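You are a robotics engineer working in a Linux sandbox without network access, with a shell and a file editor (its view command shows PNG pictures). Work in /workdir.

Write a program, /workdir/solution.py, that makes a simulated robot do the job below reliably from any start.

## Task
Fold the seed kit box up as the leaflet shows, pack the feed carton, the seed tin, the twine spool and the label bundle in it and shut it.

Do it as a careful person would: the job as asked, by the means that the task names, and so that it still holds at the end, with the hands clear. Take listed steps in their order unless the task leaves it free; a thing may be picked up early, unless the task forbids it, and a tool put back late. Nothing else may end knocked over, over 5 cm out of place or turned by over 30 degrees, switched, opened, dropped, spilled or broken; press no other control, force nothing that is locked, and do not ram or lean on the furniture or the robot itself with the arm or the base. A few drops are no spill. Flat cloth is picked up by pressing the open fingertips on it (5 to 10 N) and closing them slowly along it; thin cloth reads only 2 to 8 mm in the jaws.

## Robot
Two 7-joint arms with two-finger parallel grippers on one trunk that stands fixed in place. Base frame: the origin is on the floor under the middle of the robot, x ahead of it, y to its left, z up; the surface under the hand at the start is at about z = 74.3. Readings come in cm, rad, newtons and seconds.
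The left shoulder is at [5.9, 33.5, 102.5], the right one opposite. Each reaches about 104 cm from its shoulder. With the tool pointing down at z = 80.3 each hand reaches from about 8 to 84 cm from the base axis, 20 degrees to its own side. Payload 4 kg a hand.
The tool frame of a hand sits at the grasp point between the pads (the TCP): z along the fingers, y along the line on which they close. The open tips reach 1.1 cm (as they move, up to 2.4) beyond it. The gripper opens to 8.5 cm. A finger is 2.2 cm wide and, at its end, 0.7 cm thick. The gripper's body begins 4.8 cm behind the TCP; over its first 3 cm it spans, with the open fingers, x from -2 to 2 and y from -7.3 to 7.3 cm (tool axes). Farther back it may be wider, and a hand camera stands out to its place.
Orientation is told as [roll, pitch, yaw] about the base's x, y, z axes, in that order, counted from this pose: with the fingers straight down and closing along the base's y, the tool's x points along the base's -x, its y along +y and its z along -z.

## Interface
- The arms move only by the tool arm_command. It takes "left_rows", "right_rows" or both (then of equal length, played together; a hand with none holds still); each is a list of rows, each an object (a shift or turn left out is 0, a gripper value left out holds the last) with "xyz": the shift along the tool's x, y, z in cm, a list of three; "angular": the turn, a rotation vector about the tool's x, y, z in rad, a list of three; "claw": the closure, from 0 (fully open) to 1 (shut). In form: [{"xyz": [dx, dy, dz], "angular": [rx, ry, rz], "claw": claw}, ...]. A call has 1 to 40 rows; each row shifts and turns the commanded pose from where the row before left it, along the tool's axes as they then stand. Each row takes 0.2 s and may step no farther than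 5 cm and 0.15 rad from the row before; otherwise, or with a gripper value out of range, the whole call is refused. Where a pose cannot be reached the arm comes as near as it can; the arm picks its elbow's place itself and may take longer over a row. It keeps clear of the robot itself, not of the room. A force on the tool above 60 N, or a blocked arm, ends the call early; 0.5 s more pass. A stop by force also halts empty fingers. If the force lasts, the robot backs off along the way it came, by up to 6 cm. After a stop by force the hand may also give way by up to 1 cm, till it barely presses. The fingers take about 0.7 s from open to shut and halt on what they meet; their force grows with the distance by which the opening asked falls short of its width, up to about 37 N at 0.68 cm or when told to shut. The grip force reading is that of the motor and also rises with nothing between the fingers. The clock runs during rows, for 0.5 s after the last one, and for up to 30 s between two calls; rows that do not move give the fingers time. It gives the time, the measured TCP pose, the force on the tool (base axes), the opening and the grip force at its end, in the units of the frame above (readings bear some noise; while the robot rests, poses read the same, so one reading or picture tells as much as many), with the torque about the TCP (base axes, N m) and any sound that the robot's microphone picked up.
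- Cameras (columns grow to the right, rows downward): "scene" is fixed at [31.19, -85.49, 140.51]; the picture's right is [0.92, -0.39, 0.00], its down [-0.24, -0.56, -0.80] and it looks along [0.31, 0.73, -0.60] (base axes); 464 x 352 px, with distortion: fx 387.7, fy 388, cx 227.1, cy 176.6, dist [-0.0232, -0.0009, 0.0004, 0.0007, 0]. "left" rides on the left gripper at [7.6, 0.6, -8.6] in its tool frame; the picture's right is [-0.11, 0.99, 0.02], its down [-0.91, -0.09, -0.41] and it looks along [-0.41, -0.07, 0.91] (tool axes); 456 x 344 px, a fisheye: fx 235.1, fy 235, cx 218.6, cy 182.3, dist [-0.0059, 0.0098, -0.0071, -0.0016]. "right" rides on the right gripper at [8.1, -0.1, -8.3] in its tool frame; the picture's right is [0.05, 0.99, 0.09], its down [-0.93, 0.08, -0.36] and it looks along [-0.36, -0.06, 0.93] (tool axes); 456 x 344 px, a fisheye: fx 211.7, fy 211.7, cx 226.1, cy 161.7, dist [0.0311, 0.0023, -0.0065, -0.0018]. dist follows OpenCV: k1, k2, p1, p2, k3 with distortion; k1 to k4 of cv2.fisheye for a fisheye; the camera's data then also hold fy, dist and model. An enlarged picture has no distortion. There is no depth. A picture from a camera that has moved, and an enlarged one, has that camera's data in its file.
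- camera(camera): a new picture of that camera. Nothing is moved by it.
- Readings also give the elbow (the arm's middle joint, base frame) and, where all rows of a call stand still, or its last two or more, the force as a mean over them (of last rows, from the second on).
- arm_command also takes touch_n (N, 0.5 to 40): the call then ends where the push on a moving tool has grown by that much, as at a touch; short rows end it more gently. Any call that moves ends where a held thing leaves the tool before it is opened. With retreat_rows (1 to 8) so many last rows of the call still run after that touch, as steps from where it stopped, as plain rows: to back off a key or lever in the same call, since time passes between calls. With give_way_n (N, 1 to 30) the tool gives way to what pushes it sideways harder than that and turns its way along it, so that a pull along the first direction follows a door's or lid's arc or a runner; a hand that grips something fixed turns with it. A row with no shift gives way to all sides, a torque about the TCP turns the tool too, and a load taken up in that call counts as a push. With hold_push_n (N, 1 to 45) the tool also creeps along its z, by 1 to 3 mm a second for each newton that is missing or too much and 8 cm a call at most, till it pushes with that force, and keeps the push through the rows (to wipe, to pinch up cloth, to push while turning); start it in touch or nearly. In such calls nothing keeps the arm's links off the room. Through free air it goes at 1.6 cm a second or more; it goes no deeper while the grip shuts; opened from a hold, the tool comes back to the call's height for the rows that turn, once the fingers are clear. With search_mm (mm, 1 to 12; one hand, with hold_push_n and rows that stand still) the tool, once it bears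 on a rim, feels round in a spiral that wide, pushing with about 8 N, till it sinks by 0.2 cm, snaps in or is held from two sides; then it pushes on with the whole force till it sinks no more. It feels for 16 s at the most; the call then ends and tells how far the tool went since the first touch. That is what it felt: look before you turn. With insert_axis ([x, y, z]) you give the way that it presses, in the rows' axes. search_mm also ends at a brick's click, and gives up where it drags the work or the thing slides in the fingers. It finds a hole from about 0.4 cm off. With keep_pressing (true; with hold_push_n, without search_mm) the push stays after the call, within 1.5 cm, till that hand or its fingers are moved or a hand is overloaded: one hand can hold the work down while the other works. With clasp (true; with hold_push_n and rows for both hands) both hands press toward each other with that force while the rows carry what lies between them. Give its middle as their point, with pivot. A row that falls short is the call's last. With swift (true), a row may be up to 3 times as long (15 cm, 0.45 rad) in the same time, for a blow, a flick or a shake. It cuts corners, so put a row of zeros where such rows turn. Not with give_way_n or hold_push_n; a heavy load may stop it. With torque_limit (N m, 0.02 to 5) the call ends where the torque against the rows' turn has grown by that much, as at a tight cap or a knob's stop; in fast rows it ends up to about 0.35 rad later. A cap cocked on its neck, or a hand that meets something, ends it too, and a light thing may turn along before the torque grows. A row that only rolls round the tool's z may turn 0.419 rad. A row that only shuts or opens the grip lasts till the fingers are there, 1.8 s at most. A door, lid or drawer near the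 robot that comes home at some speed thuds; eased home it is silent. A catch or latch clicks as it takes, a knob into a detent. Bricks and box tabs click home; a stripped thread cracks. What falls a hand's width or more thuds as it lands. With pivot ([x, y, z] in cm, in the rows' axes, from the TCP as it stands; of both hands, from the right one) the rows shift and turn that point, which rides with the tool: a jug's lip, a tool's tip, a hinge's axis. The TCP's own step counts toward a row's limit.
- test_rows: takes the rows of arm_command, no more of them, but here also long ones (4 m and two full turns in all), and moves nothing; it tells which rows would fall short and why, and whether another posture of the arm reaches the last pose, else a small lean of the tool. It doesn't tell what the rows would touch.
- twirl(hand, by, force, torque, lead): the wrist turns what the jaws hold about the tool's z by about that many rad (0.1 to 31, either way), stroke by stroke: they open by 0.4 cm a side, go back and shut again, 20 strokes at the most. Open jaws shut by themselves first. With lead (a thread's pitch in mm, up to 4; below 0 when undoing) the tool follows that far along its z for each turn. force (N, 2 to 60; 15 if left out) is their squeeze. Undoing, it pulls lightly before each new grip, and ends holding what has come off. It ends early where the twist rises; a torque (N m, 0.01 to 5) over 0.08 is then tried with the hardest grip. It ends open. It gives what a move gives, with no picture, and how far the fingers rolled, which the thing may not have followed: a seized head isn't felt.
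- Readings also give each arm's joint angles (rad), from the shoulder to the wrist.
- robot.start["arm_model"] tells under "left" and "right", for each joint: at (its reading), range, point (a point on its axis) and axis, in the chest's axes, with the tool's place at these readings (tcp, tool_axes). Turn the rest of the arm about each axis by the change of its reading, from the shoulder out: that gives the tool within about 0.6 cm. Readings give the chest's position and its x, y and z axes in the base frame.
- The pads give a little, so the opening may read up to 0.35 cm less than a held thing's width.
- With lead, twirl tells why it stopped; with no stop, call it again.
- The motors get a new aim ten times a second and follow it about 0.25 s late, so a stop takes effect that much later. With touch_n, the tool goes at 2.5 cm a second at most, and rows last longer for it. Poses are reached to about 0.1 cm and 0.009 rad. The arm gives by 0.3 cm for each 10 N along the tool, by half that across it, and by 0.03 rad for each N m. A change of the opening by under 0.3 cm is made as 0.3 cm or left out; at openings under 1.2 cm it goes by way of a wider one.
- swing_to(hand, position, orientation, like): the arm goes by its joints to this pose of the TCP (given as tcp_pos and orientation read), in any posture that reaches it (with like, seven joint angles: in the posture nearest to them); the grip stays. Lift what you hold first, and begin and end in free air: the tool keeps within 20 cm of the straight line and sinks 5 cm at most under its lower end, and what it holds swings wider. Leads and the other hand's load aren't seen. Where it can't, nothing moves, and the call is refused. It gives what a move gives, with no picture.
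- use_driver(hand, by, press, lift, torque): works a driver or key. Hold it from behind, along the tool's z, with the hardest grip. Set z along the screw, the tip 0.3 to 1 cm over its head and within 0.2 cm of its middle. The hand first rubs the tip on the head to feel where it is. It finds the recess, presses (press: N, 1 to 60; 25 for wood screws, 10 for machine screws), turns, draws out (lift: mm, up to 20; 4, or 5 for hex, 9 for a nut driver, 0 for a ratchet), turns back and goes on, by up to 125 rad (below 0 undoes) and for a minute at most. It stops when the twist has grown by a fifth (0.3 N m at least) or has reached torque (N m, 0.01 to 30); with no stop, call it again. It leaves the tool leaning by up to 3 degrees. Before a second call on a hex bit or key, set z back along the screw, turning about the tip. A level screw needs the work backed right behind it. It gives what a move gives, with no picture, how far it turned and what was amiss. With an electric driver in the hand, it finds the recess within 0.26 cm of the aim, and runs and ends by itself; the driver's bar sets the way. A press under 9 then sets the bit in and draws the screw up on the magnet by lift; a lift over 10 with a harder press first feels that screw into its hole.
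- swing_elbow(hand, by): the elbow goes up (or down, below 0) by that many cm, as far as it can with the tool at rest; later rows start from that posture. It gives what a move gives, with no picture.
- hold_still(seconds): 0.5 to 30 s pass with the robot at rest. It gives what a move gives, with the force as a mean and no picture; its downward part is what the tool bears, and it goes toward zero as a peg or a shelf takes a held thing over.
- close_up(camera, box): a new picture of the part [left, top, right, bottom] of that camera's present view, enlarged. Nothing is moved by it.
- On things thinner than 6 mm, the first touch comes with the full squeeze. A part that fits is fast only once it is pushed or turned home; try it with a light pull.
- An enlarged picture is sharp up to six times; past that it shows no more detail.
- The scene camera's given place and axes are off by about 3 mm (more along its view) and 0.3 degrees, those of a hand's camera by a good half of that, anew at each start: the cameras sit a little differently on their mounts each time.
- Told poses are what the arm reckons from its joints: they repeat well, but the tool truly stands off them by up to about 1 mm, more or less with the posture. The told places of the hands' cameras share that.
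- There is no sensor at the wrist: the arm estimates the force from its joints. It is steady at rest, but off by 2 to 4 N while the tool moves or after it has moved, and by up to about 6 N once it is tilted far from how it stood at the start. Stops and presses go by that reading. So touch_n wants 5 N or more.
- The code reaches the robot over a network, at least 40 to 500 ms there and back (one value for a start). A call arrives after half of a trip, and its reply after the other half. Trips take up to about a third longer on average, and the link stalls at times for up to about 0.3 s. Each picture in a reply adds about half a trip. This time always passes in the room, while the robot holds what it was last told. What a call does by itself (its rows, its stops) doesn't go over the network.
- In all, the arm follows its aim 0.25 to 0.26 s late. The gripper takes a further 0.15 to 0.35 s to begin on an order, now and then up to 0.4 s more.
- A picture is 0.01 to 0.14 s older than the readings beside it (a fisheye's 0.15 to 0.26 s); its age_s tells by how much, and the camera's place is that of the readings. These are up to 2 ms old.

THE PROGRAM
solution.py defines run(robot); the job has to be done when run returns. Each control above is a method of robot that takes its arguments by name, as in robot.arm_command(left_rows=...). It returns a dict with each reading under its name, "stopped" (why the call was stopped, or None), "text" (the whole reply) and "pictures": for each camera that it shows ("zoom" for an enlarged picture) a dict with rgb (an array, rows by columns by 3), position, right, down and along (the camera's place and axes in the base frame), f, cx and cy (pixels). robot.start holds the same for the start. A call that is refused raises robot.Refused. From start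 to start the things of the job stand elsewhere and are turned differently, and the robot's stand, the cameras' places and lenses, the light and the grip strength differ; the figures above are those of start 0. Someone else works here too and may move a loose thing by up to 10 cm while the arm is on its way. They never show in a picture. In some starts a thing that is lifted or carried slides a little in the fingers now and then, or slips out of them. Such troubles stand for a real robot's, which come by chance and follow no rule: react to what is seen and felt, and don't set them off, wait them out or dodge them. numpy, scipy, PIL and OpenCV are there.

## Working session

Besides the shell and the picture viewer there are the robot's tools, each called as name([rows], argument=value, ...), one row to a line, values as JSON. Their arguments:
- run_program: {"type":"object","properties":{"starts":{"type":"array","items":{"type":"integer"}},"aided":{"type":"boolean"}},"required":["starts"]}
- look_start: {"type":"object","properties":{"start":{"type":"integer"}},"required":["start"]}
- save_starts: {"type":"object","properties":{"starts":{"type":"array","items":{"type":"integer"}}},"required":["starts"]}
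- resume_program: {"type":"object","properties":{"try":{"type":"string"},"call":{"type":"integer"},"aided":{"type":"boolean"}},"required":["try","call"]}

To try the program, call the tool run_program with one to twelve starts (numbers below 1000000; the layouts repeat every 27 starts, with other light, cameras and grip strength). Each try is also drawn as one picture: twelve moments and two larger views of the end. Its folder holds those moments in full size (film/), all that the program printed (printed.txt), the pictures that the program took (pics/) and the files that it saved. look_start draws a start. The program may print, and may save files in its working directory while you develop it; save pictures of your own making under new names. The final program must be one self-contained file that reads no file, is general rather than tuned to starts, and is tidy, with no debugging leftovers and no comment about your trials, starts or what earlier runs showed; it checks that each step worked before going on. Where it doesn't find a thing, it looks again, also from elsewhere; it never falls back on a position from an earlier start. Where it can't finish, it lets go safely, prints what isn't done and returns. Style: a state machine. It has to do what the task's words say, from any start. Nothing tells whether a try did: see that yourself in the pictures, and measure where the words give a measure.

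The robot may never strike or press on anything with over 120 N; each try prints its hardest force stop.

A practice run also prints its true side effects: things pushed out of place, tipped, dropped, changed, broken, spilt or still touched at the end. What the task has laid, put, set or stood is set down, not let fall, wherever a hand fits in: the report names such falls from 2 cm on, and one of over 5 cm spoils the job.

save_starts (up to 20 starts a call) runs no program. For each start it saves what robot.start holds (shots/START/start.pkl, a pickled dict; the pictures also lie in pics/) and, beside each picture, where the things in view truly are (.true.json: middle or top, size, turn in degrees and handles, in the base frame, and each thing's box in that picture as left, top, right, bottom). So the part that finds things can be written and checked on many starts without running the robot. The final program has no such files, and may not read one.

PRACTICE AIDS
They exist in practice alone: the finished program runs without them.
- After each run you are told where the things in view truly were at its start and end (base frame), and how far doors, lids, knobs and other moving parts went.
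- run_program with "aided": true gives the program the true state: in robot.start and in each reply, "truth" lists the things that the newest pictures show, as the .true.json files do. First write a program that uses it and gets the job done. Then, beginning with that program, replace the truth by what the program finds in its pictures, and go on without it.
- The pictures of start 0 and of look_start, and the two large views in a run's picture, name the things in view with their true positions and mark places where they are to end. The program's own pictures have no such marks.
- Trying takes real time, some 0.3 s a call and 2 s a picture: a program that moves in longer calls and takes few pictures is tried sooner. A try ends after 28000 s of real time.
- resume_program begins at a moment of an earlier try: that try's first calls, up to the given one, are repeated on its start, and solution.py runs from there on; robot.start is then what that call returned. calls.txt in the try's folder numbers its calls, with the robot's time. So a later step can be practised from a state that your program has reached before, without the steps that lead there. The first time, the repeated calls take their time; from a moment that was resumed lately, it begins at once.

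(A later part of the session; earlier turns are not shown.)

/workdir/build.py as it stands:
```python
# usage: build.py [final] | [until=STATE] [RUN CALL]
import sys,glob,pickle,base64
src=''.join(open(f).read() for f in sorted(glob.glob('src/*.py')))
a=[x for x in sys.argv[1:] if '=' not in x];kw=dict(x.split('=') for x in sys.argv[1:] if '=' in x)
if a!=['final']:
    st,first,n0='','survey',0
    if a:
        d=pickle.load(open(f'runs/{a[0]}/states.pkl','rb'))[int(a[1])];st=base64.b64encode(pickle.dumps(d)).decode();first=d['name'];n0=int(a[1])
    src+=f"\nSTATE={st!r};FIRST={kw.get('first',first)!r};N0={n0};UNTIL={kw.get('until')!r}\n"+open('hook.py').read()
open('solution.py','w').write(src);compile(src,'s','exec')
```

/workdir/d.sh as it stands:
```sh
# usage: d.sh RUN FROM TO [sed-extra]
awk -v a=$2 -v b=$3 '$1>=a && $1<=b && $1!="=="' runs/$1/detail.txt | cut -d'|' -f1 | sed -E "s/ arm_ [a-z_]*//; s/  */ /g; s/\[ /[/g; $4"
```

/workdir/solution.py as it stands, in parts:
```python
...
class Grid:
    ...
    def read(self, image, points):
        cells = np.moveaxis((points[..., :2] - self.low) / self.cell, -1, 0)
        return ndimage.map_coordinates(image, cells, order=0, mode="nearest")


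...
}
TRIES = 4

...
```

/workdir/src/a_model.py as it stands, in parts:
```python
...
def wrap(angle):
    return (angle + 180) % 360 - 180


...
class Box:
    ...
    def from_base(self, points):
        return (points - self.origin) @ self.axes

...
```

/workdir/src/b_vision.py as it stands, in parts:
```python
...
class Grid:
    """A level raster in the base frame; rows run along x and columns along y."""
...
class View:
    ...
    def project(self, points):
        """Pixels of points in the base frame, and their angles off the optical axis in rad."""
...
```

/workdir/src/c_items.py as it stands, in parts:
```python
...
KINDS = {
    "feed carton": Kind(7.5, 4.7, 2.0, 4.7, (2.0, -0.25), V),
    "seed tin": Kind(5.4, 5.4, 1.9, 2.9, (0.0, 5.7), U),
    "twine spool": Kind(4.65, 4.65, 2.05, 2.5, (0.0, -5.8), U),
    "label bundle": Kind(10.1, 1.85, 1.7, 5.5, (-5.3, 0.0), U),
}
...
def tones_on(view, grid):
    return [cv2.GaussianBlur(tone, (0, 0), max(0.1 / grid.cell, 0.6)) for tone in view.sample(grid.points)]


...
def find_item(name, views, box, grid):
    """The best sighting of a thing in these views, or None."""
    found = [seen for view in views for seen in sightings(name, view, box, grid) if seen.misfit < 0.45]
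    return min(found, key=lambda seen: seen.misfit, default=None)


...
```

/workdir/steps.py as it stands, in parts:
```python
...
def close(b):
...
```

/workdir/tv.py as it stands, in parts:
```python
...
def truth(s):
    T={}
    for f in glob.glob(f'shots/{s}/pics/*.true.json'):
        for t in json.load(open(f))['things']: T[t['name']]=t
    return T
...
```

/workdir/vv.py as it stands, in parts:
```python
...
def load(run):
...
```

```bash
cd /workdir && cat vv.py; python3 vv.py 052_start35 334 340; python3 - <<'E'
import pickle
V=pickle.load(open('/workdir/runs/052_start35/views.pkl','rb'))
for v in V:
    if v[0] in (323,340): print(v[0],v[4]['twine spool'])
E
```

```text
# saved views of a run: load(run) -> list of views with .n .T .box
from tv import *
def load(run):
    vs=[]
    for n,h,pic,pose,T,m,t,b in pickle.load(open(f'runs/{run}/views.pkl','rb')):
        v=View(h,pic,Pose(*pose),m,t);v.n,v.T,v.box=n,T,b and Box(*b);vs.append(v)
    if vs[0].n==1:
        for h in HANDS:
            t=learn_tones([v for v in vs[:6] if v.hand==h],vs[6].box)
            for v in vs:
                if v.hand==h: v.tones=t
    return vs
def draw(v,box=None,s=1.4):
    im=cv2.resize(v.picture['rgb'][...,::-1],None,fx=s,fy=s).copy()
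    for slab in (box or v.box).slabs().values():
        q=(box or v.box).to_base(slab[1]);q=np.concatenate([np.linspace(q[i-1],q[i],8) for i in range(len(q))])
        cv2.polylines(im,[np.int32((v.project(q)[0]+.5)*s)],1,(0,0,255),1)
    return im
if __name__=='__main__':
    vs=[v for v in load(sys.argv[1]) if int(sys.argv[2])<=v.n<=int(sys.argv[3])];print([v.n for v in vs])
    cv2.imwrite('v/m.png',np.hstack([draw(v) for v in vs]))
[334, 335, 340]
323 {'name': 'twine spool', 'centre': [64.0, 22.7, 74.8], 'size': [4.7, 4.7, 2.0], 'yaw': -99.0, 'tilt': 0, 'foot_top_z': [73.8, 75.8]}
340 {'name': 'twine spool', 'centre': [55.6, 3.9, 76.4], 'size': [4.7, 4.7, 2.0], 'yaw': -89.0, 'tilt': 90, 'foot_top_z': [73.5, 79.4]}
```

View /workdir/v/m.png

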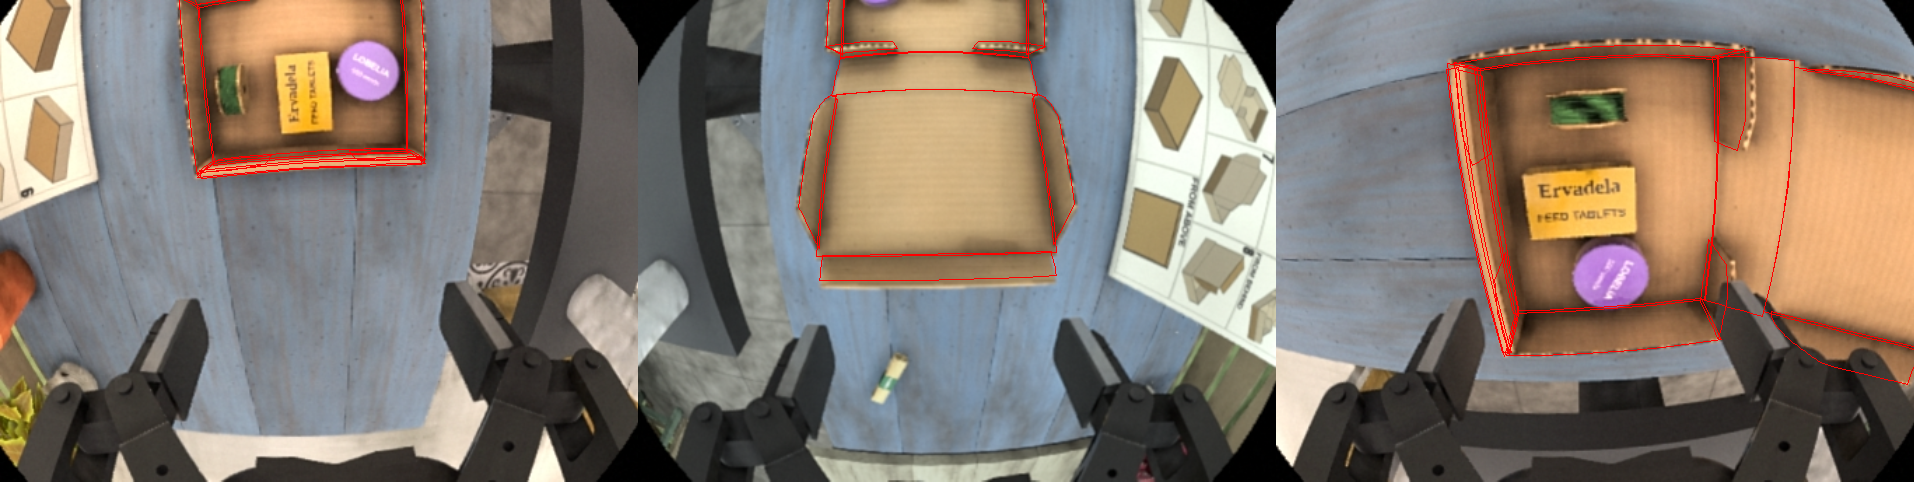

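```bash
cd /workdir && ls runs/052_start35 runs/052_start35/film | head -40; cat runs/052_start32/printed.txt | cut -c1-260; ./d.sh 052_start32 352 380 's/Ls.*I[0-9]* B/B/'
```

```text
runs/052_start35:
calls.txt
detail.txt
film
film.png
pics
printed.txt
solution.py
states.pkl
views.pkl

runs/052_start35/film:
00_0s.png
01_43s.png
02_69s.png
03_108s.png
04_176s.png
05_223s.png
06_332s.png
07_416s.png
08_585s.png
09_810s.png
10_899s.png
11_1019s.png
43-51 fold_far_side err [-0.08  1.24] -0.5 t9 q0.76 Ls21 Rs-2
Trying to fold the far side up: the fingers do not hold the card.
  TEXT 87 fold_near_side:1083 stopped in row 5 (right hand): the held thing left the tool; the commanded pose is now the measured one
150-164 roll_front_wall err [-0.16 -0.28] -0.8 t0 q0.89 Ls84 Rs79 Lfe90 Rfe90 Lbe90 Rbe90 Rw1
Trying to roll the front wall over the ears: the fingers do not hold the card.
  TEXT 364 shut:1271 stopped in row 3 (left hand): the held thing left the tool; the commanded pose is now the measured one
The box is folded, packed and shut.
box [48.95  3.73 74.81] 90.43720485637654 edge [-0.08 25.3 ] feed c [ 3.2 -0.4  1.4] seed t [-0.1  5.6  1.3] twine  [-0.1 -5.8  1.3] label  [-5.2 -0.1  1.1]
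352 swin pack:1248 l [9. -0. 22.] F[0 0 1] w8.51 g0 r [-22. 0.1 24. ] F[0 0 2] w8.51 g0 err [-0.11 -0.2 ] -0.2 t0 B37 Flap56 Lw88 Rw89 
353 swin pack:1248 l [9. -0. 22.] F[-1 0 0] w8.51 g0 r [-22. 0.1 24. ] F[0 0 2] w8.51 g0 err [-0.11 -0.2 ] -0.2 t0 B37 Flap56 Lw88 Rw89 
354:1256 l [7.7 -0.1 6.4] F[2 0 1] w0.0 g19 r [-24.5 0.1 8.7] F[-2 0 1] w0.0 g16 err [-0.11 -0.21] -0.1 t0 B37 Flap56 Lw88 Rw89 
355:1258 l [7.6 -0. 5.8] F[3 2 12] w0.0 g19 r [-24.5 0.1 8.7] F[-2 0 1] w0.0 g16 err [-0.11 -0.21] -0.1 t0 B37 Flap56 Lw88 Rw89 
356:1259 l [7.6 -0. 5.8] F[3 2 13] w0.0 g19 r [-3.7 0.1 14.4] F[-2 1 2] w0.0 g13 err [-0.11 -0.21] -0.1 t0 B90 Lid30 Flap56 Lw88 Rw89 
357:1261 l [7.6 -0. 5.8] F[3 2 13] w0.0 g19 r [-2.2 0. 9. ] F[-1 -1 2] w0.0 g13 err [-0.11 -0.21] -0.1 t0 B90 Lid60 Flap56 Lw88 Rw89 
358:1262 l [5. -0.1 12.4] F[2 1 1] w4.86 g0 r [-2.2 0.1 9. ] F[-1 0 1] w0.0 g13 err [-0.11 -0.21] -0.1 t0 B90 Lid60 Flap61 Lw88 Rw89 
359:1265 l [5. -0. 12.4] F[2 1 1] w4.86 g0 r [-9.1 0.1 3.5] F[-3 0 -1] w0.0 g17 err [0.09 -0.21] -0.1 t0 B90 Lid60 Flap65 Lw88 Rw89 
360:1266 l [3.6 -0. 11.3] F[5 0 2] w4.93 g2 r [-9.2 0.1 3.6] F[-4 0 0] w0.0 g13 err [0.19 -0.21] -0.1 t0 B89 Lid62 Flap102 Lw88 Rw89 
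361:1267 l [4.4 -0. 7.1] F[4 1 2] w4.93 g2 r [-9.2 0.1 3.6] F[-4 0 0] w0.0 g13 err [0.19 -0.21] -0.1 t0 B88 Lid78 Flap104 Lw88 Rw89 
362:1268 l [4.9 -0. 6.2] F[-1 6 13] w5.12 g6 r [-9. 0.1 3.6] F[-2 0 1] w0.0 g16 err [0.29 -0.11] 0.9 t0 B88 Lid86 Flap92 Lw88 Rw89 
363 hold shut:1270 l [4.9 -0. 6.2] F[-1 5 13] w5.12 g6 r [-9.1 0.1 3.6] F[-2 0 1] w0.0 g17 err [0.39 -0.11] 0.9 t0 B88 Lid86 Flap92 Lw88 Rw89 
364:1271 l [5.2 0. 8.5] F[0 0 -1] w4.8 g0 r [-10.4 0. 3.8] F[0 0 0] w0.0 g16 err [0.39 -0.11] 0.9 t0 B87 Lid87 Flap91 Lw88 Rw89 STOP 
365:1271 l [5. -0. 12.] F[1 -1 -1] w4.8 g0 r [-16. -0. 14.1] F[-2 0 1] w0.0 g16 err [0.39 -0.11] 0.9 t0 B87 Lid87 Flap91 Lw88 Rw89 
366:1272 l [9. -0. 22.] F[-1 0 0] w8.48 g0 r [-22. 0. 24.] F[-1 0 1] w8.48 g0 err [0.39 -0.11] 0.9 t0 B87 Lid87 Flap91 Lw88 Rw89 
369:1272 l [9. 0. 22.] F[0 1 -1] w8.48 g0 r [-22. 0. 23.9] F[-1 2 1] w8.48 g0 err [0.39 -0.11] 0.9 t0 B87 Lid87 Flap91 Lw88 Rw89 
370 swin shut:1272 l [9. -0. 22.] F[0 1 0] w8.48 g0 r [-22. 0. 23.9] F[-1 2 1] w8.48 g0 err [0.39 -0.11] 0.9 t0 B87 Lid87 Flap91 Lw88 Rw89 
371 swin shut:1272 l [9. 0. 22.] F[0 1 0] w8.48 g0 r [-22. 0. 23.9] F[-1 2 1] w8.48 g0 err [0.39 -0.11] 0.9 t0 B87 Lid87 Flap91 Lw88 Rw89 
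```

```bash
cd /workdir && grep "==" runs/052_start37/detail.txt | tail -2 | cut -c1-60;  a=$(grep "==.*shut" runs/052_start37/detail.txt | sed -E 's/== ([0-9]+)-.*/\1/'); ./d.sh 052_start37 $((a+4)) $((a+12)) 's/Ls.*I[0-9]* B/B/'; ./d.sh 052_start32 150 164 's/Lbe.. Rbe..//'
```

```text
== 292-312 pack err [-0.05 -0.11] -0.1 t0 q1.00 Ls89 Rs89 Lf
== 312-329 shut err [-0.11 -0.12] 0.0 t0 q0.97 Ls89 Rs89 Lfe
316:1261 l [7.7 -0.1 5.8] F[-1 1 14] w0.0 g28 r [-2.1 0. 9.1] F[-1 -1 3] w0.0 g32 err [-0.05 -0.11] -0.1 t0 B90 Lid60 Flap57 Lw89 Rw89 
317:1262 l [5.1 -0. 12.4] F[0 -1 2] w4.8 g0 r [-2.1 0. 9.1] F[-1 -1 1] w0.0 g32 err [-0.05 -0.11] -0.1 t0 B90 Lid60 Flap61 Lw89 Rw89 
318:1265 l [5.2 -0.1 12.4] F[0 0 3] w4.8 g1 r [-9.2 -0. 3.6] F[-5 -1 -2] w0.0 g32 err [0.15 -0.11] -0.1 t0 B90 Lid60 Flap64 Lw89 Rw89 
319:1266 l [3.6 -0.1 11.3] F[4 3 3] w4.85 g2 r [-9.2 0. 3.6] F[-7 0 0] w0.0 g30 err [0.15 -0.11] -0.1 t0 B88 Lid62 Flap102 Lw89 Rw89 
320:1267 l [4.6 -0.1 7.2] F[1 -1 2] w4.85 g1 r [-9.2 0. 3.6] F[-6 0 0] w0.0 g30 err [0.15 -0.11] -0.1 t0 B88 Lid78 Flap102 Lw89 Rw89 
321:1268 l [5.4 -0. 5.5] F[0 -1 1] w4.8 g0 r [-9.1 0. 3.6] F[-3 -1 0] w0.0 g30 err [0.35 -0.11] -0.1 t0 B88 Lid92 Flap88 Lw89 Rw89 
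322 hold shut:1270 l [5.4 -0. 5.5] F[0 -1 1] w4.8 g0 r [-9.1 0. 3.6] F[-3 -1 0] w0.0 g30 err [0.35 -0.11] -0.1 t0 B88 Lid92 Flap88 Lw89 Rw89 
323:1271 l [5.1 -0.1 12. ] F[-1 0 -1] w4.8 g0 r [-16. -0. 14.1] F[-2 -2 -3] w0.0 g32 err [0.35 -0.11] -0.1 t0 B88 Lid92 Flap88 Lw89 Rw89 
324:1272 l [9.1 -0. 22.1] F[0 0 1] w8.53 g0 r [-22. -0. 24.1] F[-1 -1 1] w8.53 g0 err [0.35 -0.11] -0.1 t0 B88 Lid92 Flap88 Lw89 Rw89 
150 swin fold_back_ears:1125 l [8.9 -0.1 22. ] F[1 1 1] w8.51 g0 r [-22. -0. 24.] F[-1 1 1] w8.51 g0 err [-0. -0.14] -0.2 t0 Ls84 Rs79 Lfe83 Rfe83  Rw1 
151:1135 l [22. 0. 4.] F[3 0 0] w0.0 g19 r [-2. 10.1 2.9] F[-1 1 1] w4.22 g0 err [0.04 -0.18] 0.2 t0 Ls84 Rs79 Lfe83 Rfe83  Rw1 
152:1137 l [22. 0. 4.] F[2 1 0] w0.0 g19 r [-1.9 10.2 2.9] F[-1 0 1] w0.29 g18 err [0.04 -0.08] 0.2 t0 Ls84 Rs80 Lfe82 Rfe83  Rw1 
153:1138 l [21.9 -0.1 4. ] F[2 1 0] w0.0 g18 r [-2.9 9.6 4.6] F[-1 -1 0] w0.29 g18 err [-0.76 -0.08] 0.2 t3 Ls84 Rs90 Lfe82 Rfe83  B2 Rw1 
154:1139 l [18.6 -3.1 1.5] F[2 1 0] w0.0 g18 r [-2.9 9.6 4.6] F[-2 -1 0] w0.29 g18 err [-0.76 -0.08] 0.2 t3 Ls84 Rs89 Lfe82 Rfe83  B2 Rw1 
155:1141 l [18.7 -3. 1.6] F[2 1 0] w0.0 g18 r [-2.2 9.5 3.3] F[-8 2 21] w0.29 g19 err [-0.36 -0.18] 0.2 t0 Ls84 Rs90 Lfe82 Rfe83  Rw1 
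156:1142 l [4.4 -3.1 9.2] F[2 2 0] w0.0 g18 r [-2.1 9.5 3.3] F[-6 2 20] w0.29 g18 err [-0.26 -0.18] 0.2 t0 Ls84 Rs90 Lfe82 Rfe83  Rw1 
157:1142 l [4.1 -3.1 2.6] F[1 0 1] w0.0 g18 r [-2. 9.5 3.3] F[-5 1 19] w0.29 g18 err [-0.26 -0.18] 0.2 t0 Ls84 Rs90 Lfe82 Rfe83  Rw1 
158:1143 l [4.1 -3.1 2.6] F[0 0 1] w0.0 g18 r [-2. 9.5 3.3] F[-1 1 1] w2.5 g0 err [-0.26 -0.28] 0.2 t0 Ls84 Rs79 Lfe82 Rfe83  Rw1 
159:1143 l [4.1 -3.1 2.6] F[0 0 1] w0.0 g19 r [-5. 10.1 10.3] F[-1 0 1] w2.5 g0 err [-0.26 -0.28] 0.2 t0 Ls84 Rs79 Lfe82 Rfe83  Rw1 
160:1144 l [4.1 -3.1 2.6] F[0 -1 1] w0.0 g18 r [6.3 5.6 3.4] F[-2 1 0] w4.99 g0 err [-0.26 -0.28] 0.2 t0 Ls84 Rs79 Lfe82 Rfe83  Rw1 
161:1144 l [4.1 -3.1 2.6] F[1 -1 1] w0.0 g18 r [6.3 4.8 2.2] F[-1 0 0] w4.99 g0 err [-0.26 -0.28] 0.2 t0 Ls84 Rs79 Lfe82 Rfe83  Rw1 
162:1146 l [4.2 -3.1 2.6] F[0 -1 1] w0.0 g19 r [7.6 4.7 2.3] F[-1 1 -1] w0.32 g18 err [-0.16 -0.28] 0.2 t0 Ls84 Rs79 Lfe82 Rfe90  Rw1 
163:1148 l [7. -5. 1.1] F[1 0 -1] w4.54 g0 r [7.6 4.7 2.3] F[-2 1 -1] w0.32 g18 err [-0.16 -0.28] 0.2 t0 Ls84 Rs79 Lfe82 Rfe90  Rw1 
164:1149 l [7.5 -5.1 1.1] F[1 0 -1] w0.29 g18 r [7.6 4.8 2.3] F[-2 1 -1] w0.32 g18 err [-0.16 -0.28] -0.8 t0 Ls84 Rs79 Lfe90 Rfe90  Rw1 
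```

```bash
cd /workdir && grep -n "turned(V, -1[45], REAR" runs/052_start32/solution.py runs/051_start1/solution.py | cut -c1-150; for r in runs/052_*; do echo $r $(grep -E "fold_near_side:1080|roll_front_wall:1138" $r/detail.txt | sed -E 's/^([0-9]+) arm_ ([a-z_]{6})[a-z_]*:[0-9]+ .* (g[0-9]+) r .* (g[0-9]+) err.* (t[0-9]+) .*/\1 \2 \3 \4 \5;/'); done
```

```text
runs/052_start32/solution.py:1080:        bite = biting(np.array([4, 14.97, 0]), tool(270, -15, 35), 6).turned(V, -15, REAR_CREASE)
runs/052_start32/solution.py:1081:        job.go([holder.shifted(0.2 * Z).turned(V, -15, REAR_CREASE)], turn=3.5)
runs/052_start32/solution.py:1138:    job.go(back=[wall(90), wall(90, 0.4).turned(V, -14, REAR_CREASE)], turn=3.5)
runs/051_start1/solution.py:1063:        bite = biting(np.array([4, 14.97, 0]), tool(270, -15, 35), 6).turned(V, -15, REAR_CREASE)
runs/051_start1/solution.py:1064:        job.go([holder.shifted(0.2 * Z).turned(V, -15, REAR_CREASE)], turn=3.5)
runs/051_start1/solution.py:1121:    job.go(back=[wall(90), wall(90, 0.4).turned(V, -14, REAR_CREASE)], turn=3.5)
runs/052_start17 155 roll_f g30 g33 t14;
runs/052_start32 153 roll_f g18 g18 t3; 179 roll_f g18 g18 t14;
runs/052_start35 157 roll_f g31 g0 t1; 183 roll_f g29 g33 t13;
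runs/052_start37 135 roll_f g30 g35 t14;
runs/052_start39 133 roll_f g31 g34 t14;
runs/052_start40 134 roll_f g34 g36 t14;
runs/052_start42 122 roll_f g27 g29 t14;
runs/052_start43 157 roll_f g29 g32 t14;
runs/052_start45 152 roll_f g34 g39 t14;
runs/052_start46
```

```bash
cd /workdir && ./d.sh 052_start35 155 160 's/Lbe.. Rbe..//';  ./d.sh 052_start32 177 180 's/Lbe.. Rbe..//'; for r in runs/052_*; do echo $r $(grep -E "fold_near_side:1081" $r/detail.txt | sed -E 's/^([0-9]+) arm_ ([a-z_]{6})[a-z_]*:[0-9]+ .* (g[0-9]+) r .* (g[0-9]+) err.* (t[0-9]+) .*/\1 \2 \3 \4 \5;/'); done; ./d.sh 052_start32 44 51 ; for r in runs/051_*; do echo $r $(grep -E "roll_front_wall:1121" $r/detail.txt | sed -E 's/^([0-9]+) arm_ ([a-z_]{6})[a-z_]*:[0-9]+ .* (g[0-9]+) r .* (g[0-9]+) err.* (t[0-9]+) .*/\1 \2 \3 \4 \5;/'); done;
```

```text
155:1135 l [21.9 0. 3.9] F[0 -1 2] w0.0 g30 r [-2.1 10.2 2.9] F[-2 1 0] w4.25 g0 err [-0.07 -0.1 ] 0.4 t0 Ls84 Rs80 Lfe83 Rfe82  Rw1 
156:1137 l [21.9 0. 4. ] F[0 -1 2] w0.0 g30 r [-2.1 10.2 3. ] F[-2 1 0] w0.29 g32 err [-0.08 -0. ] 0.4 t0 Ls84 Rs80 Lfe83 Rfe82  Rw1 
157:1138 l [21.9 0. 4. ] F[1 -1 1] w0.0 g31 r [-3.1 9.8 4.6] F[-1 -2 -2] w0.47 g0 err [-0.87 -0.21] 1.4 t1 Ls84 Rs85 Lfe82 Rfe82  Rw1 
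158:1139 l [18.5 -3. 1.5] F[-1 -1 1] w0.0 g30 r [-3. 9.7 4.6] F[-1 -2 -2] w0.29 g33 err [-1.08 -0.01] 0.4 t0 Ls84 Rs89 Lfe82 Rfe82  Rw1 
159:1141 l [18.6 -3. 1.5] F[-1 -1 1] w0.0 g30 r [-2.3 9.3 4.3] F[-15 3 37] w0.32 g33 err [-0.27 -0.21] 0.4 t0 Ls84 Rs92 Lfe82 Rfe82  Rw1 
160:1142 l [4.3 -3. 9.3] F[0 -1 2] w0.0 g30 r [-2.2 9.4 4.3] F[-13 3 36] w0.32 g33 err [-0.17 -0.2 ] 0.4 t0 Ls84 Rs91 Lfe82 Rfe82  Rw1 
177:1135 l [21.8 -0.1 4. ] F[2 0 1] w0.0 g18 r [-2. 10.1 2.9] F[-1 1 1] w4.19 g0 err [0.08 -0.18] -0.3 t0 Ls84 Rs79 Lfe83 Rfe83  Rw1 
178:1137 l [21.9 -0.1 4. ] F[2 1 1] w0.0 g18 r [-2. 10.1 3. ] F[-1 -1 1] w0.29 g18 err [0.08 -0.18] -0.3 t0 Ls84 Rs80 Lfe83 Rfe83  Rw1 
179:1138 l [21.9 -0.1 4. ] F[2 1 1] w0.0 g18 r [-2.9 9.6 4.8] F[0 -1 2] w0.32 g18 err [-0.22 -0.08] -0.3 t14 Ls84 Rs90 Lfe82 Rfe83  B10 Rw1 
180:1139 l [18.5 -3.1 1.6] F[2 2 0] w0.0 g19 r [-2.9 9.7 4.7] F[1 -1 2] w0.32 g18 err [-0.22 -0.08] -0.3 t14 Ls84 Rs90 Lfe82 Rfe83  B10 Rw1 
runs/052_start17 87 fold_n g33 g0 t12;
runs/052_start32 85 fold_n g18 g0 t12;
runs/052_start35 87 fold_n g33 g0 t12;
runs/052_start37 65 fold_n g34 g0 t13;
runs/052_start39 65 fold_n g33 g0 t14;
runs/052_start40 65 fold_n g37 g0 t13;
runs/052_start42 54 fold_n g28 g0 t11;
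runs/052_start43 89 fold_n g31 g0 t13;
runs/052_start45 85 fold_n g39 g0 t13;
runs/052_start46
44:1050 l [-0. -12.2 5. ] F[2 0 0] w8.51 g0 r [-3. 14.2 0.8] F[-1 1 0] w0.0 g18 err [-0.06 -0.17] -0.5 t0 
45:1052 l [-0. -12.2 5. ] F[2 0 0] w8.51 g0 r [-3.1 14.2 -0.8] F[0 0 2] w0.0 g18 err [-0.05 0.03] 0.5 t12 Rs-2 
46:1053 l [-0. -12.2 5. ] F[1 0 0] w1.63 g2 r [-3. 14.2 -0.8] F[0 1 1] w0.0 g18 err [-0.18 1.24] 0.5 t13 Ls2 Rs-2 
47:1054 l [-0. -12.2 5. ] F[2 0 0] w1.6 g2 r [-20. -0.1 14.1] F[0 1 0] w0.0 g18 err [-0.18 1.24] 0.5 t13 Ls2 Rs-2 
48:1055 l [-0. -12.1 5. ] F[1 0 1] w1.09 g20 r [-20. -0.1 14.1] F[-1 0 0] w0.0 g18 err [-0.08 1.24] 0.5 t10 Ls17 Rs-2 
49 hold fold_far_side:1055 l [-0. -12.1 5. ] F[2 0 1] w1.02 g19 r [-20. -0.1 14.1] F[-1 0 0] w0.0 g18 err [-0.08 1.24] 0.5 t10 Ls18 Rs-2 
50 hold fold_far_side:1055 l [-0. -12.1 5. ] F[2 1 1] w0.99 g19 r [-20. -0.1 14.1] F[-1 0 0] w0.0 g18 err [-0.08 1.24] 0.5 t9 Ls20 Rs-2 
51 hold fold_far_side:1055 l [-0. -12.1 5. ] F[2 1 1] w0.96 g19 r [-20. -0.1 14.1] F[-1 0 0] w0.0 g18 err [-0.08 1.24] -0.5 t9 Ls21 Rs-2 
runs/051_start1 145 roll_f g27 g29 t14;
runs/051_start11 121 roll_f g32 g34 t13;
runs/051_start12 132 roll_f g34 g39 t14;
runs/051_start14 144 roll_f g33 g36 t13;
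runs/051_start3 133 roll_f g26 g32 t14;
runs/051_start4 131 roll_f g26 g27 t14;
runs/051_start6 133 roll_f g27 g27 t13;
runs/051_start9 121 roll_f g35 g37 t13;
```

```bash
cd /workdir && python3 - <<'E'
from vv import *
np.set_printoptions(precision=2,suppress=True)
vs=load('052_start32')
for v in vs:
    if 270<v.n<300:
        t=v.T['feed carton']
        s=find_item('feed carton',[v],v.box,Grid(np.array([*t['centre'][:2],v.box.origin[2]+2]),(16,16),.08))
        print(v.n,v.hand,t['centre'],t['size'],t['yaw'],t['tilt'],v.box.from_base(np.array(t['centre'])),s and (s.middle,round(s.across),round(s.width,2)))
E
grep "== .* pack" runs/052_start32/detail.txt | cut -c1-40; ./d.sh 052_start32 272 286 's/Ls.*//';  for r in runs/052_*; do echo $r $(grep -E "fold_far_side:105[35] " $r/detail.txt | sed -E 's/^([0-9]+) .* (w[0-9.]+ g[0-9]+) r .* err(.* t[0-9]+) .*/\1 \2 \3;/'); done;
```

```text
274 right [62.7, -40.6, 75.9] [7.7, 4.9, 2.1] 142.0 0 [-43.63 -13.57   1.09] (array([ 61.71, -39.84,  76.81]), -110, np.float64(4.75))
276 right [62.7, -40.6, 75.9] [7.7, 4.9, 2.1] 142.0 0 [-43.63 -13.57   1.09] (array([ 62.65, -40.53,  76.81]), -126, np.float64(5.11))
286 right [49.4, 6.4, 76.2] [7.7, 4.9, 2.1] -92.0 0 [ 3.38 -0.34  1.39] (array([48.9 ,  6.41, 76.81]), -177, np.float64(5.11))
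289 left [49.4, 6.4, 76.2] [7.7, 4.9, 2.1] -92.0 0 [ 3.38 -0.34  1.39] (array([49.24,  6.52, 76.81]), 178, np.float64(5.58))
290 right [49.4, 6.4, 76.2] [7.7, 4.9, 2.1] -92.0 0 [ 3.38 -0.34  1.39] None
295 left [49.4, 6.4, 76.2] [7.7, 4.9, 2.1] -92.0 0 [ 3.08 -0.4   1.39] None
297 left [49.4, 6.4, 76.2] [7.7, 4.9, 2.1] -92.0 0 [ 3.08 -0.4   1.39] None
== 272-293 pack err [-0.12 -0.2 ] -0.1 t
== 293-313 pack err [-0.1  -0.19] -0.1 t
== 313-333 pack err [-0.11 -0.2 ] -0.2 t
== 333-353 pack err [-0.11 -0.21] -0.1 t
272 swin fold_flap:1236 l [8.7 -0.1 22.1] F[1 0 1] w8.48 g0 r [-21.8 -0.1 24.4] F[0 0 1] w8.51 g0 err [-0.1 -0.2] 0.0 t0 
273:1244 l [28.7 4.9 24.2] F[-1 0 0] w8.48 g0 r [-43.1 -7.6 12.4] F[-1 0 1] w8.51 g0 err [-0.12 -0.13] -0.1 t0 
275:1244 l [28.7 4.9 24.2] F[-1 1 0] w8.48 g0 r [-42.6 -12.6 5.5] F[-1 1 1] w6.85 g0 err [-0.12 -0.13] -0.1 t0 
277:1244 l [28.7 4.9 24.2] F[-1 0 0] w8.48 g0 r [-42.7 -12.7 0.5] F[0 1 1] w6.85 g0 err [-0.12 -0.13] -0.1 t0 
278:1244 l [28.7 4.9 24.2] F[-1 1 0] w8.48 g0 r [-42.7 -12.7 0.6] F[-1 0 3] w5.06 g18 err [-0.12 -0.13] -0.1 t0 
279:1244 l [28.7 4.9 24.2] F[-1 0 1] w8.48 g0 r [2.2 -0.3 10.8] F[0 0 0] w4.99 g22 err [-0.12 -0.13] -0.1 t0 
280:1244 l [28.7 4.9 24.2] F[-1 0 1] w8.48 g0 r [2.2 -0.3 3.6] F[0 0 1] w4.93 g20 err [0.08 -0.13] -0.1 t0 
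281:1244 l [28.7 4.9 24.2] F[-1 0 1] w8.48 g0 r [2.2 -0.2 0.9] F[-1 0 5] w4.86 g19 err [0.18 -0.13] -0.1 t0 
282:1244 l [28.7 4.9 24.2] F[0 0 1] w8.48 g0 r [2.2 -0.2 0.8] F[0 1 2] w6.02 g0 err [0.18 -0.13] -0.1 t0 
283:1244 l [28.7 4.9 24.2] F[0 0 1] w8.48 g0 r [2.1 -0.3 7.8] F[-1 0 -1] w6.02 g0 err [0.18 -0.13] -0.1 t0 
284:1244 l [28.7 4.9 24.2] F[0 0 1] w8.48 g0 r [2.2 -0.2 22.4] F[0 1 2] w6.02 g0 err [0.18 -0.13] -0.1 t0 
285:1245 l [28.7 4.9 24.2] F[0 0 1] w8.48 g0 r [2.3 5.7 12.6] F[-1 0 2] w8.48 g0 err [0.18 -0.13] -0.1 t0 
runs/052_start17 68 w1.87 g9 [-0.04 0.23] 0.3 t12; 70 w0.31 g17 [ 0.1 -0.86] -0.7 t5;
runs/052_start32 46 w1.63 g2 [-0.18 1.24] 0.5 t13; 48 w1.09 g20 [-0.08 1.24] 0.5 t10; 49 w1.02 g19 [-0.08 1.24] 0.5 t10; 50 w0.99 g19 [-0.08 1.24] 0.5 t9; 51 w0.96 g19 [-0.08 1.24] -0.5 t9; 66 w1.76 g6 [-0.07 0.06] -0.3 t11; 68 w0.32 g14 [ 0.08 -0.85] -0.3 t6;
runs/052_start35 68 w1.76 g8 [-0.16 0.57] 0.6 t12; 70 w0.36 g13 [ 0.1 -0.42] -0.4 t6;
runs/052_start37 46 w1.8 g9 [0.07 0.26] -0.3 t12; 48 w0.33 g26 [ 0.21 -0.73] -0.3 t5;
runs/052_start39 46 w1.85 g11 [-0.07 0.55] -0.2 t12; 48 w0.33 g16 [ 0.07 -0.75] -1.2 t4;
runs/052_start40 46 w1.76 g10 [-0.01 0.36] 0.0 t12; 48 w0.31 g19 [ 0.06 -0.74] 0.0 t6;
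runs/052_start42 35 w1.83 g7 [0.01 0.31] 0.3 t12; 37 w0.37 g12 [-0.01 -0.69] -0.7 t5;
runs/052_start43 70 w1.82 g8 [0.03 0.4 ] 0.4 t13; 72 w0.33 g20 [ 0.32 -0.6 ] -0.6 t6;
runs/052_start45 46 w1.76 g9 [-0.01 0.29] 0.0 t12; 48 w0.32 g26 [ 0.06 -0.71] 0.0 t5; 68 w0.32 g39 [ 0.04 -0.36] -1.4 t0;
runs/052_start46
```

```bash
cd /workdir && python3 vv.py 052_start32 274 286
```

```text
[274, 276, 286]
```

View /workdir/v/m.png

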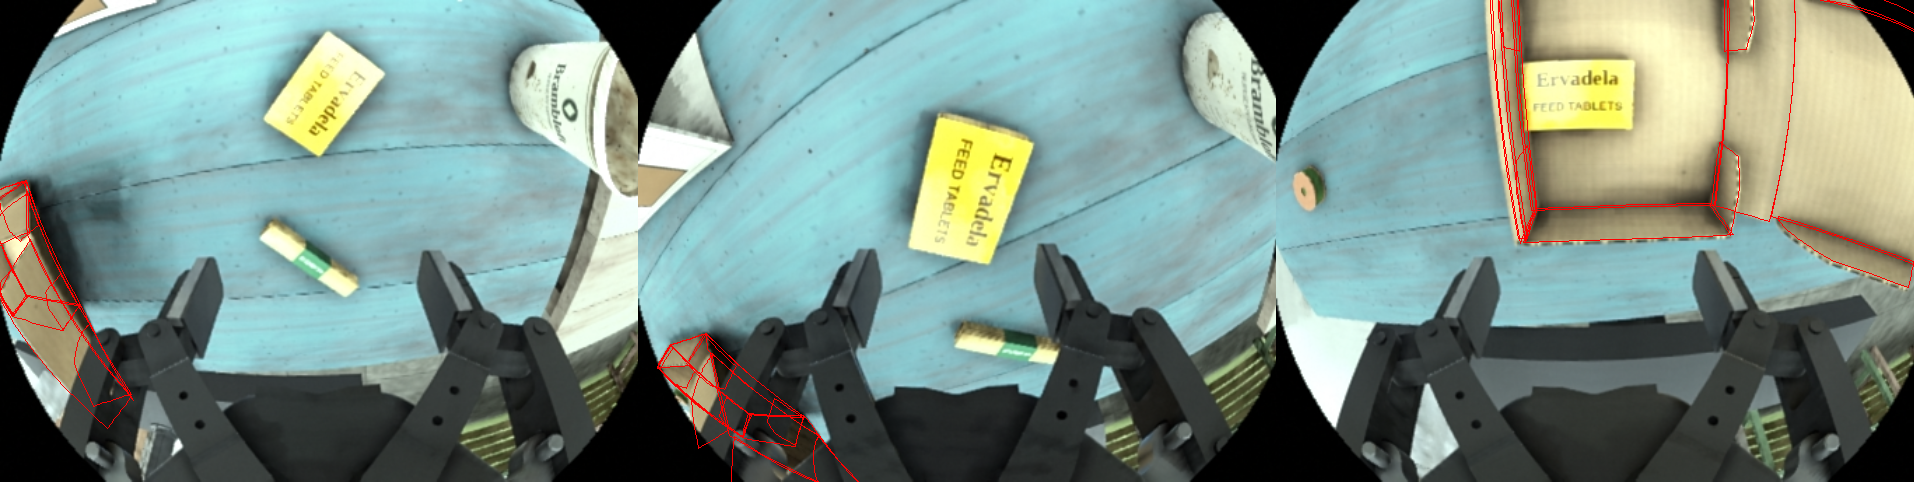

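```bash
cd /workdir && cat t8.py; cat > t9.py <<'E'
# close-view accuracy of find_item over all runs (cached in v/close.pkl)
from vv import *
import os
np.set_printoptions(precision=2,suppress=True)
def cases():
    out=[]
    for r in sorted(glob.glob('runs/0[4-9]*_start*/views.pkl')):
        run=r.split('/')[1]
        if int(run[:3])<49: continue
        try: vs=load(run)
        except Exception as e: continue
        for v in vs:
            if v.box is None or v.pose.tip[2]-v.box.origin[2]>15: continue
            ns=[n for n in KINDS if n in v.T and 'centre' in v.T[n]]
            if not ns: continue
            low=v.pose.tip[2]-v.box.origin[2]<9
            aim=v.pose.tip[:2]+((0,0) if low else (6,0))
            n=min(ns,key=lambda n:np.linalg.norm(np.array(v.T[n]['centre'][:2])-aim))
            out.append((run,v,n,low,aim))
    return out
if __name__=='__main__':
    R={}
    for run,v,n,low,aim in cases():
        t=v.T[n];c=np.array(t['centre']);inb=(abs(v.box.from_base(c)[:2])<9).all()
        s=find_item(n,[v],v.box,Grid(np.array([*aim,v.box.origin[2]+KINDS[n].height+.27*inb]),(16,16),.08))
        if s is None: print('none',run,v.n,n,low,inb,t['tilt']);continue
        e=np.linalg.norm(s.middle[:2]-c[:2]);a=0 if n[:2] in('se','tw') else abs(wrap(2*(s.across-t['yaw']-90))/2);w=s.width-t['size'][1]
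        R.setdefault((n,'low' if low else 'box' if inb else 'hov'),[]).append((e,a,w,s.misfit))
        if e>.6 or a>6: print(run,v.n,n,low,inb,np.array([e,a,w,s.misfit]))
    for k,r in sorted(R.items()): r=np.array(r);print(k,len(r),'mean',r.mean(0),'max',r.max(0),'minw',r[:,2].min().round(2))
E
python3 t9.py
```

```text
# item finder + survey on all saved views of runs vs truth
from vv import *
for run in sys.argv[1:]:
    vs=load(run[5:]);tb=vs[6].box;z=tb.origin[2];o=[]
    for f in (0,1): learn_tones(vs[:6][f::2])
    r=search_box(vs[2:6],Box((54,0,74),90,{}),range(0,360,4),22)
    for f in (0,1): learn_tones(vs[:6][f::2],r)
    b,q=fit_box(vs[:6],r,free_height=True);o.append(f'gap{b.gap_to(tb):.1f} q{q:.2f}')
    for n,k in KINDS.items():
        f=find_item(n,vs[2:6],tb,table_grid(z+k.height,.2));t=f'| {f.misfit:.2f}' if f else '| NONE'
        for v in vs[8:]:
            if v.pose.tip[2]<z+14 and n in v.T:
                m=np.array([*(v.pose.tip[:2]+(6,0)),z+k.height]);c=np.array(v.T[n]['centre'])
                if np.hypot(*(m-c)[:2])<2.5:
                    f=find_item(n,[v],v.box,Grid(m,(16,16),.08));t+=f" {f.misfit:.2f}/{np.hypot(*(f.middle-c)[:2]):.1f}/{f.width-v.T[n]['size'][1]:.1f}" if f else ' NONE'
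        o.append(t.replace('0.','.'))
    print(run[14:],*o)
none 051_start3 246 feed carton False False 0
052_start32 274 feed carton False False [ 1.26 17.78 -0.14  0.41]
none 052_start35 340 twine spool False True 90
('feed carton', 'box') 19 mean [0.13 0.8  0.32 0.1 ] max [0.47 4.96 0.47 0.17] minw 0.12
('feed carton', 'hov') 27 mean [0.16 1.16 0.17 0.1 ] max [ 1.26 17.78  0.27  0.41] minw -0.14
('feed carton', 'low') 14 mean [0.24 0.53 0.09 0.22] max [0.43 2.63 0.21 0.32] minw -0.03
('label bundle', 'box') 18 mean [0.1  1.39 0.09 0.28] max [0.26 4.12 0.19 0.39] minw -0.01
('label bundle', 'hov') 26 mean [0.13 0.33 0.18 0.08] max [0.36 0.96 0.29 0.14] minw 0.04
('label bundle', 'low') 12 mean [0.28 0.37 0.11 0.32] max [0.39 0.61 0.19 0.37] minw -0.0
('seed tin', 'box') 19 mean [0.1  0.   0.18 0.13] max [0.22 0.   0.35 0.27] minw 0.02
('seed tin', 'hov') 24 mean [0.12 0.   0.13 0.09] max [0.23 0.   0.26 0.42] minw -0.0
('seed tin', 'low') 10 mean [ 0.26  0.   -0.02  0.17] max [0.43 0.   0.11 0.3 ] minw -0.16
('twine spool', 'box') 18 mean [ 0.09  0.   -0.23  0.15] max [0.15 0.   0.76 0.38] minw -1.15
('twine spool', 'hov') 24 mean [ 0.08  0.   -0.03  0.05] max [0.14 0.   0.12 0.14] minw -0.11
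('twine spool', 'low') 11 mean [ 0.13  0.   -0.08  0.17] max [0.25 0.   0.   0.28] minw -0.16
```

```bash
cd /workdir; cat > t10.py <<'E'
from t9 import *
ims=[]
for run,v,n,low,aim in cases():
    t=v.T[n];c=np.array(t['centre']);inb=(abs(v.box.from_base(c)[:2])<9).all()
    g=Grid(np.array([*c[:2],v.box.origin[2]+KINDS[n].height+.27*inb]),(8,8),.08)
    s=find_item(n,[v],v.box,Grid(np.array([*aim,g.z]),(16,16),.08))
    if not low and (s is None or s.misfit>.33) and run!='051_start3':
        w,gr,l=tones_on(v,g);px=v.project(g.points)[0].astype(np.float32)
        rgb=cv2.remap(v.picture['rgb'][...,::-1],px,None,1)
        f=lambda a:np.dstack([np.uint8(np.clip(np.nan_to_num(a),0,1)*255)]*3)
        im=np.vstack([rgb,f(w/2),f(gr*2.5+.5)]);ims.append(im);print(run,v.n,n,s and round(s.misfit,2),v.tones[0],v.tones[1])
cv2.imwrite('v/m.png',np.hstack(ims))
E
python3 t10.py
```

```text
049_start0 292 label bundle 0.35 [-0.1   0.07  5.13] [0.52 0.06 5.17]
049_start7 328 label bundle 0.36 [-0.01  0.02  5.05] [ 0.46 -0.02  5.14]
051_start6 266 seed tin 0.42 [-0.17  0.04  5.05] [0.5  0.09 5.24]
051_start6 318 label bundle 0.39 [-0.25 -0.01  5.  ] [0.39 0.02 5.15]
052_start32 274 feed carton 0.41 [-0.36  0.14  5.2 ] [0.34 0.1  5.49]
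052_start35 340 twine spool None [-0.1  -0.01  4.94] [0.67 0.03 5.29]
052_start37 305 label bundle 0.33 [-0.28 -0.03  4.91] [0.37 0.02 5.32]
052_start39 280 twine spool 0.38 [-0.37  0.02  5.32] [0.42 0.07 5.38]
```

View /workdir/v/m.png

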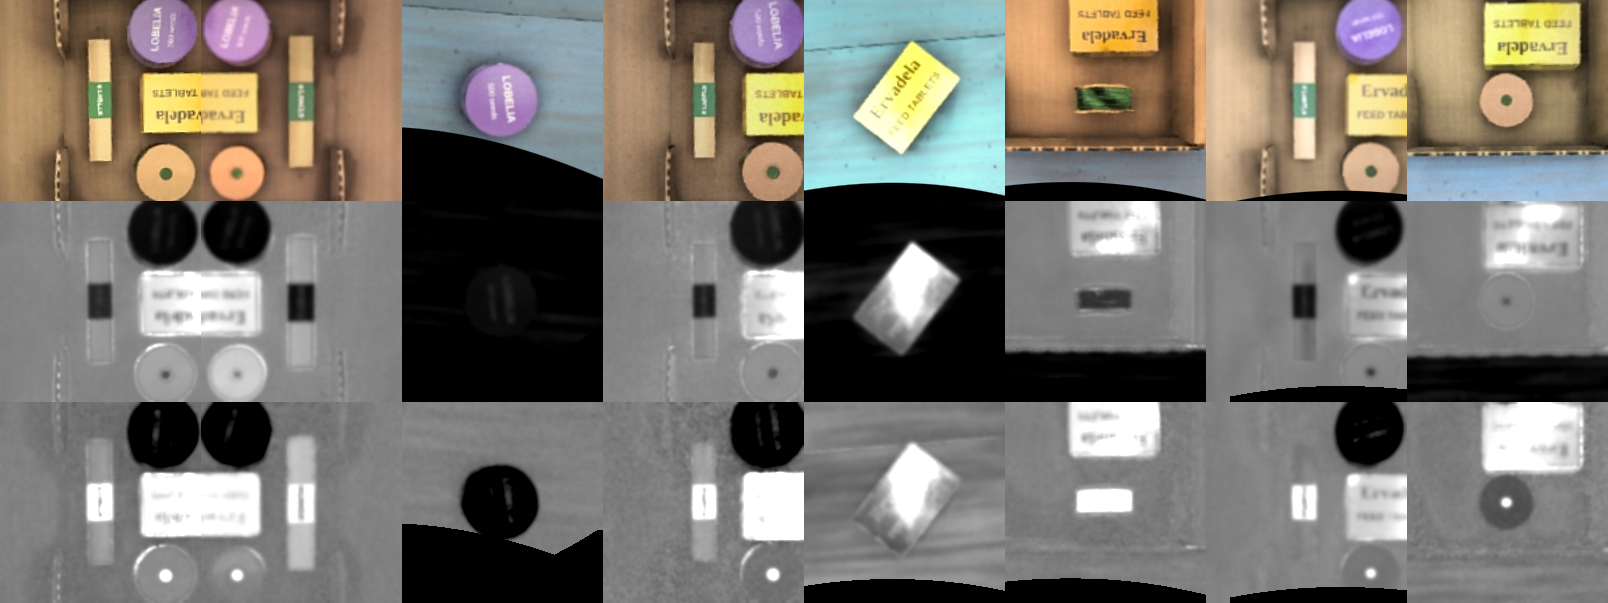

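```bash
cd /workdir && python3 - <<'E'
from tv import *
import os
S={}
for s in sorted(map(int,os.listdir('shots'))):
    T=truth(s)
    for n in KINDS:
        if n in T:
            S.setdefault(n,[]).append(T[n]['size'])
            if T[n]['tilt']: print(s,n,T[n])
for n,a in S.items(): print(n,len(a),np.min(a,0),np.max(a,0))
E
python3 build.py 052_start35 319 until=shut; python3 - <<'E'
s=open('/workdir/solution.py').read().replace("TRIES = 4","TRIES = 1");open('/workdir/solution.py','w').write(s)
E
```

```text
feed carton 40 [7.  4.4 1.8] [8.  5.1 2.2]
seed tin 40 [5.  5.  1.8] [5.8 5.8 2. ]
twine spool 40 [4.3 4.3 1.9] [5.  5.  2.2]
label bundle 40 [9.4 1.7 1.6] [10.9  2.   1.8]
```

resume_program(try="052_start35", call=319, aided=true)

```text
start 35: the program ran to its end; ended at 941 s after 41 calls; force stops 0; side effects: none; picture: runs/054_start35/film.png
truly, at the start (base frame, cm): seed kit box middle [47.1, -4.7, 73.9], turned 161.0 degrees; feed carton middle [65.8, -20.2, 74.8], turned -101.0 degrees; seed kit box inside top [47.1, -4.9, 74.1], turned 161.0 degrees; seed tin middle [39.6, 27.4, 74.7], turned 150.0 degrees; twine spool middle [57.0, 16.6, 74.8], turned -100.0 degrees; label bundle middle [42.3, -47.8, 74.6], turned -116.0 degrees; seed kit box inner wall middle [52.7, 11.1, 73.9], turned to -0.0 degrees (shut 90.0, open 0.0); seed kit box wall top middle [51.7, 8.4, 73.9], turned to -0.0 degrees (shut 90.0, open 0.0); seed kit box front wall middle [50.7, 5.5, 73.9], turned to -0.0 degrees (shut 90.0, open 0.0); seed kit box right front ear middle [39.1, 9.5, 73.9], turned to -0.0 degrees (shut 90.0, open 0.0); seed kit box left front ear middle [62.3, 1.4, 73.9], turned to -0.0 degrees (shut 90.0, open 0.0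); seed kit box back wall middle [43.6, -14.9, 73.9], turned to -0.0 degrees (shut 90.0, open 0.0); seed kit box lid middle [40.2, -24.6, 73.9], turned to 0.0 degrees (shut 90.0, open 0.0); seed kit box right side middle [35.5, -0.6, 73.9], turned to 0.0 degrees (shut 90.0, open 0.0); seed kit box left side middle [58.8, -8.8, 73.9], turned to 0.0 degrees (shut 90.0, open 0.0); seed kit box right back ear middle [32.0, -10.8, 73.9], turned to 0.0 degrees (shut 90.0, open 0.0)
truly, at the end (base frame, cm): seed kit box middle [49.3, 2.6, 73.9], turned -180.0 degrees; feed carton middle [49.4, 4.7, 75.1], turned -89.0 degrees; seed kit box inside top [49.3, 2.5, 74.1], turned -180.0 degrees; seed tin middle [43.6, 2.8, 75.0], turned 150.0 degrees; twine spool middle [55.0, 2.9, 75.1], turned -98.0 degrees; label bundle middle [49.2, -2.5, 74.9], turned -180.0 degrees; seed kit box lid flap middle [49.4, -21.7, 88.7], turned to 56.4 degrees (shut 90.0, open 0.0); seed kit box lid middle [49.3, -15.8, 81.8], turned to -0.6 degrees (shut 90.0, open 0.0); seed kit box wall top middle [49.2, 10.5, 79.3], turned to 86.4 degrees (shut 90.0, open 0.0); seed kit box right lid wing middle [40.1, -14.9, 83.7], turned to 89.0 degrees (shut 90.0, open 0.0); seed kit box left lid wing middle [58.6, -14.8, 83.7], turned to 88.9 degrees (shut 90.0, open 0.0); seed kit box inner wall middle [49.2, 10.1, 76.7], turned to 92.8 degrees (shut 90.0, open 0.0); seed kit box front wall middle [49.2, 10.8, 76.6], turned to 89.5 degrees (shut 90.0, open 0.0); seed kit box left front ear middle [56.0, 10.5, 76.6], turned to 89.6 degrees (shut 90.0, open 0.0); seed kit box right side middle [39.6, 2.6, 76.6], turned to 89.1 degrees (shut 90.0, open 0.0); seed kit box left side middle [58.9, 2.7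, 76.6], turned to 89.1 degrees (shut 90.0, open 0.0)
truly, parts that move: seed kit box inner wall turns from 90 (shut) to 0 (open) degrees: -0 at the start, -0 to 109.1 on the way, 92.8 at the end; seed kit box wall top turns from 90 (shut) to 0 (open) degrees: -0 at the start, -0 to 98 on the way, 86.4 at the end; seed kit box front wall turns from 90 (shut) to 0 (open) degrees: -0 at the start, -0 to 90.6 on the way, 89.5 at the end; seed kit box right front ear turns from 90 (shut) to 0 (open) degrees: -0 at the start, -1.3 to 140.2 on the way, 89.6 at the end; seed kit box left front ear turns from 90 (shut) to 0 (open) degrees: -0 at the start, -11.7 to 139.9 on the way, 89.6 at the end; seed kit box back wall turns from 90 (shut) to 0 (open) degrees: -0 at the start, -2.4 to 37.9 on the way, 37.8 at the end; seed kit box lid turns from 90 (shut) to 0 (open) degrees: 0 at the start, -4.5 to 12 on the way, -0.6 at the end; seed kit box right side turns from 90 (shut) to 0 (open) degrees: 0 at the start, -4.1 to 133.7 on the way, 89.1 at the end
box [49.16  2.87 73.88] 90.23528536659978 edge [ 0.03 29.9 ] feed c [ 1.8 -0.2  1.2] seed t [-0.   5.6  1.1] twine  [ 0.  -5.8  1.2] label  [-5.4 -0.   1. ]
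```

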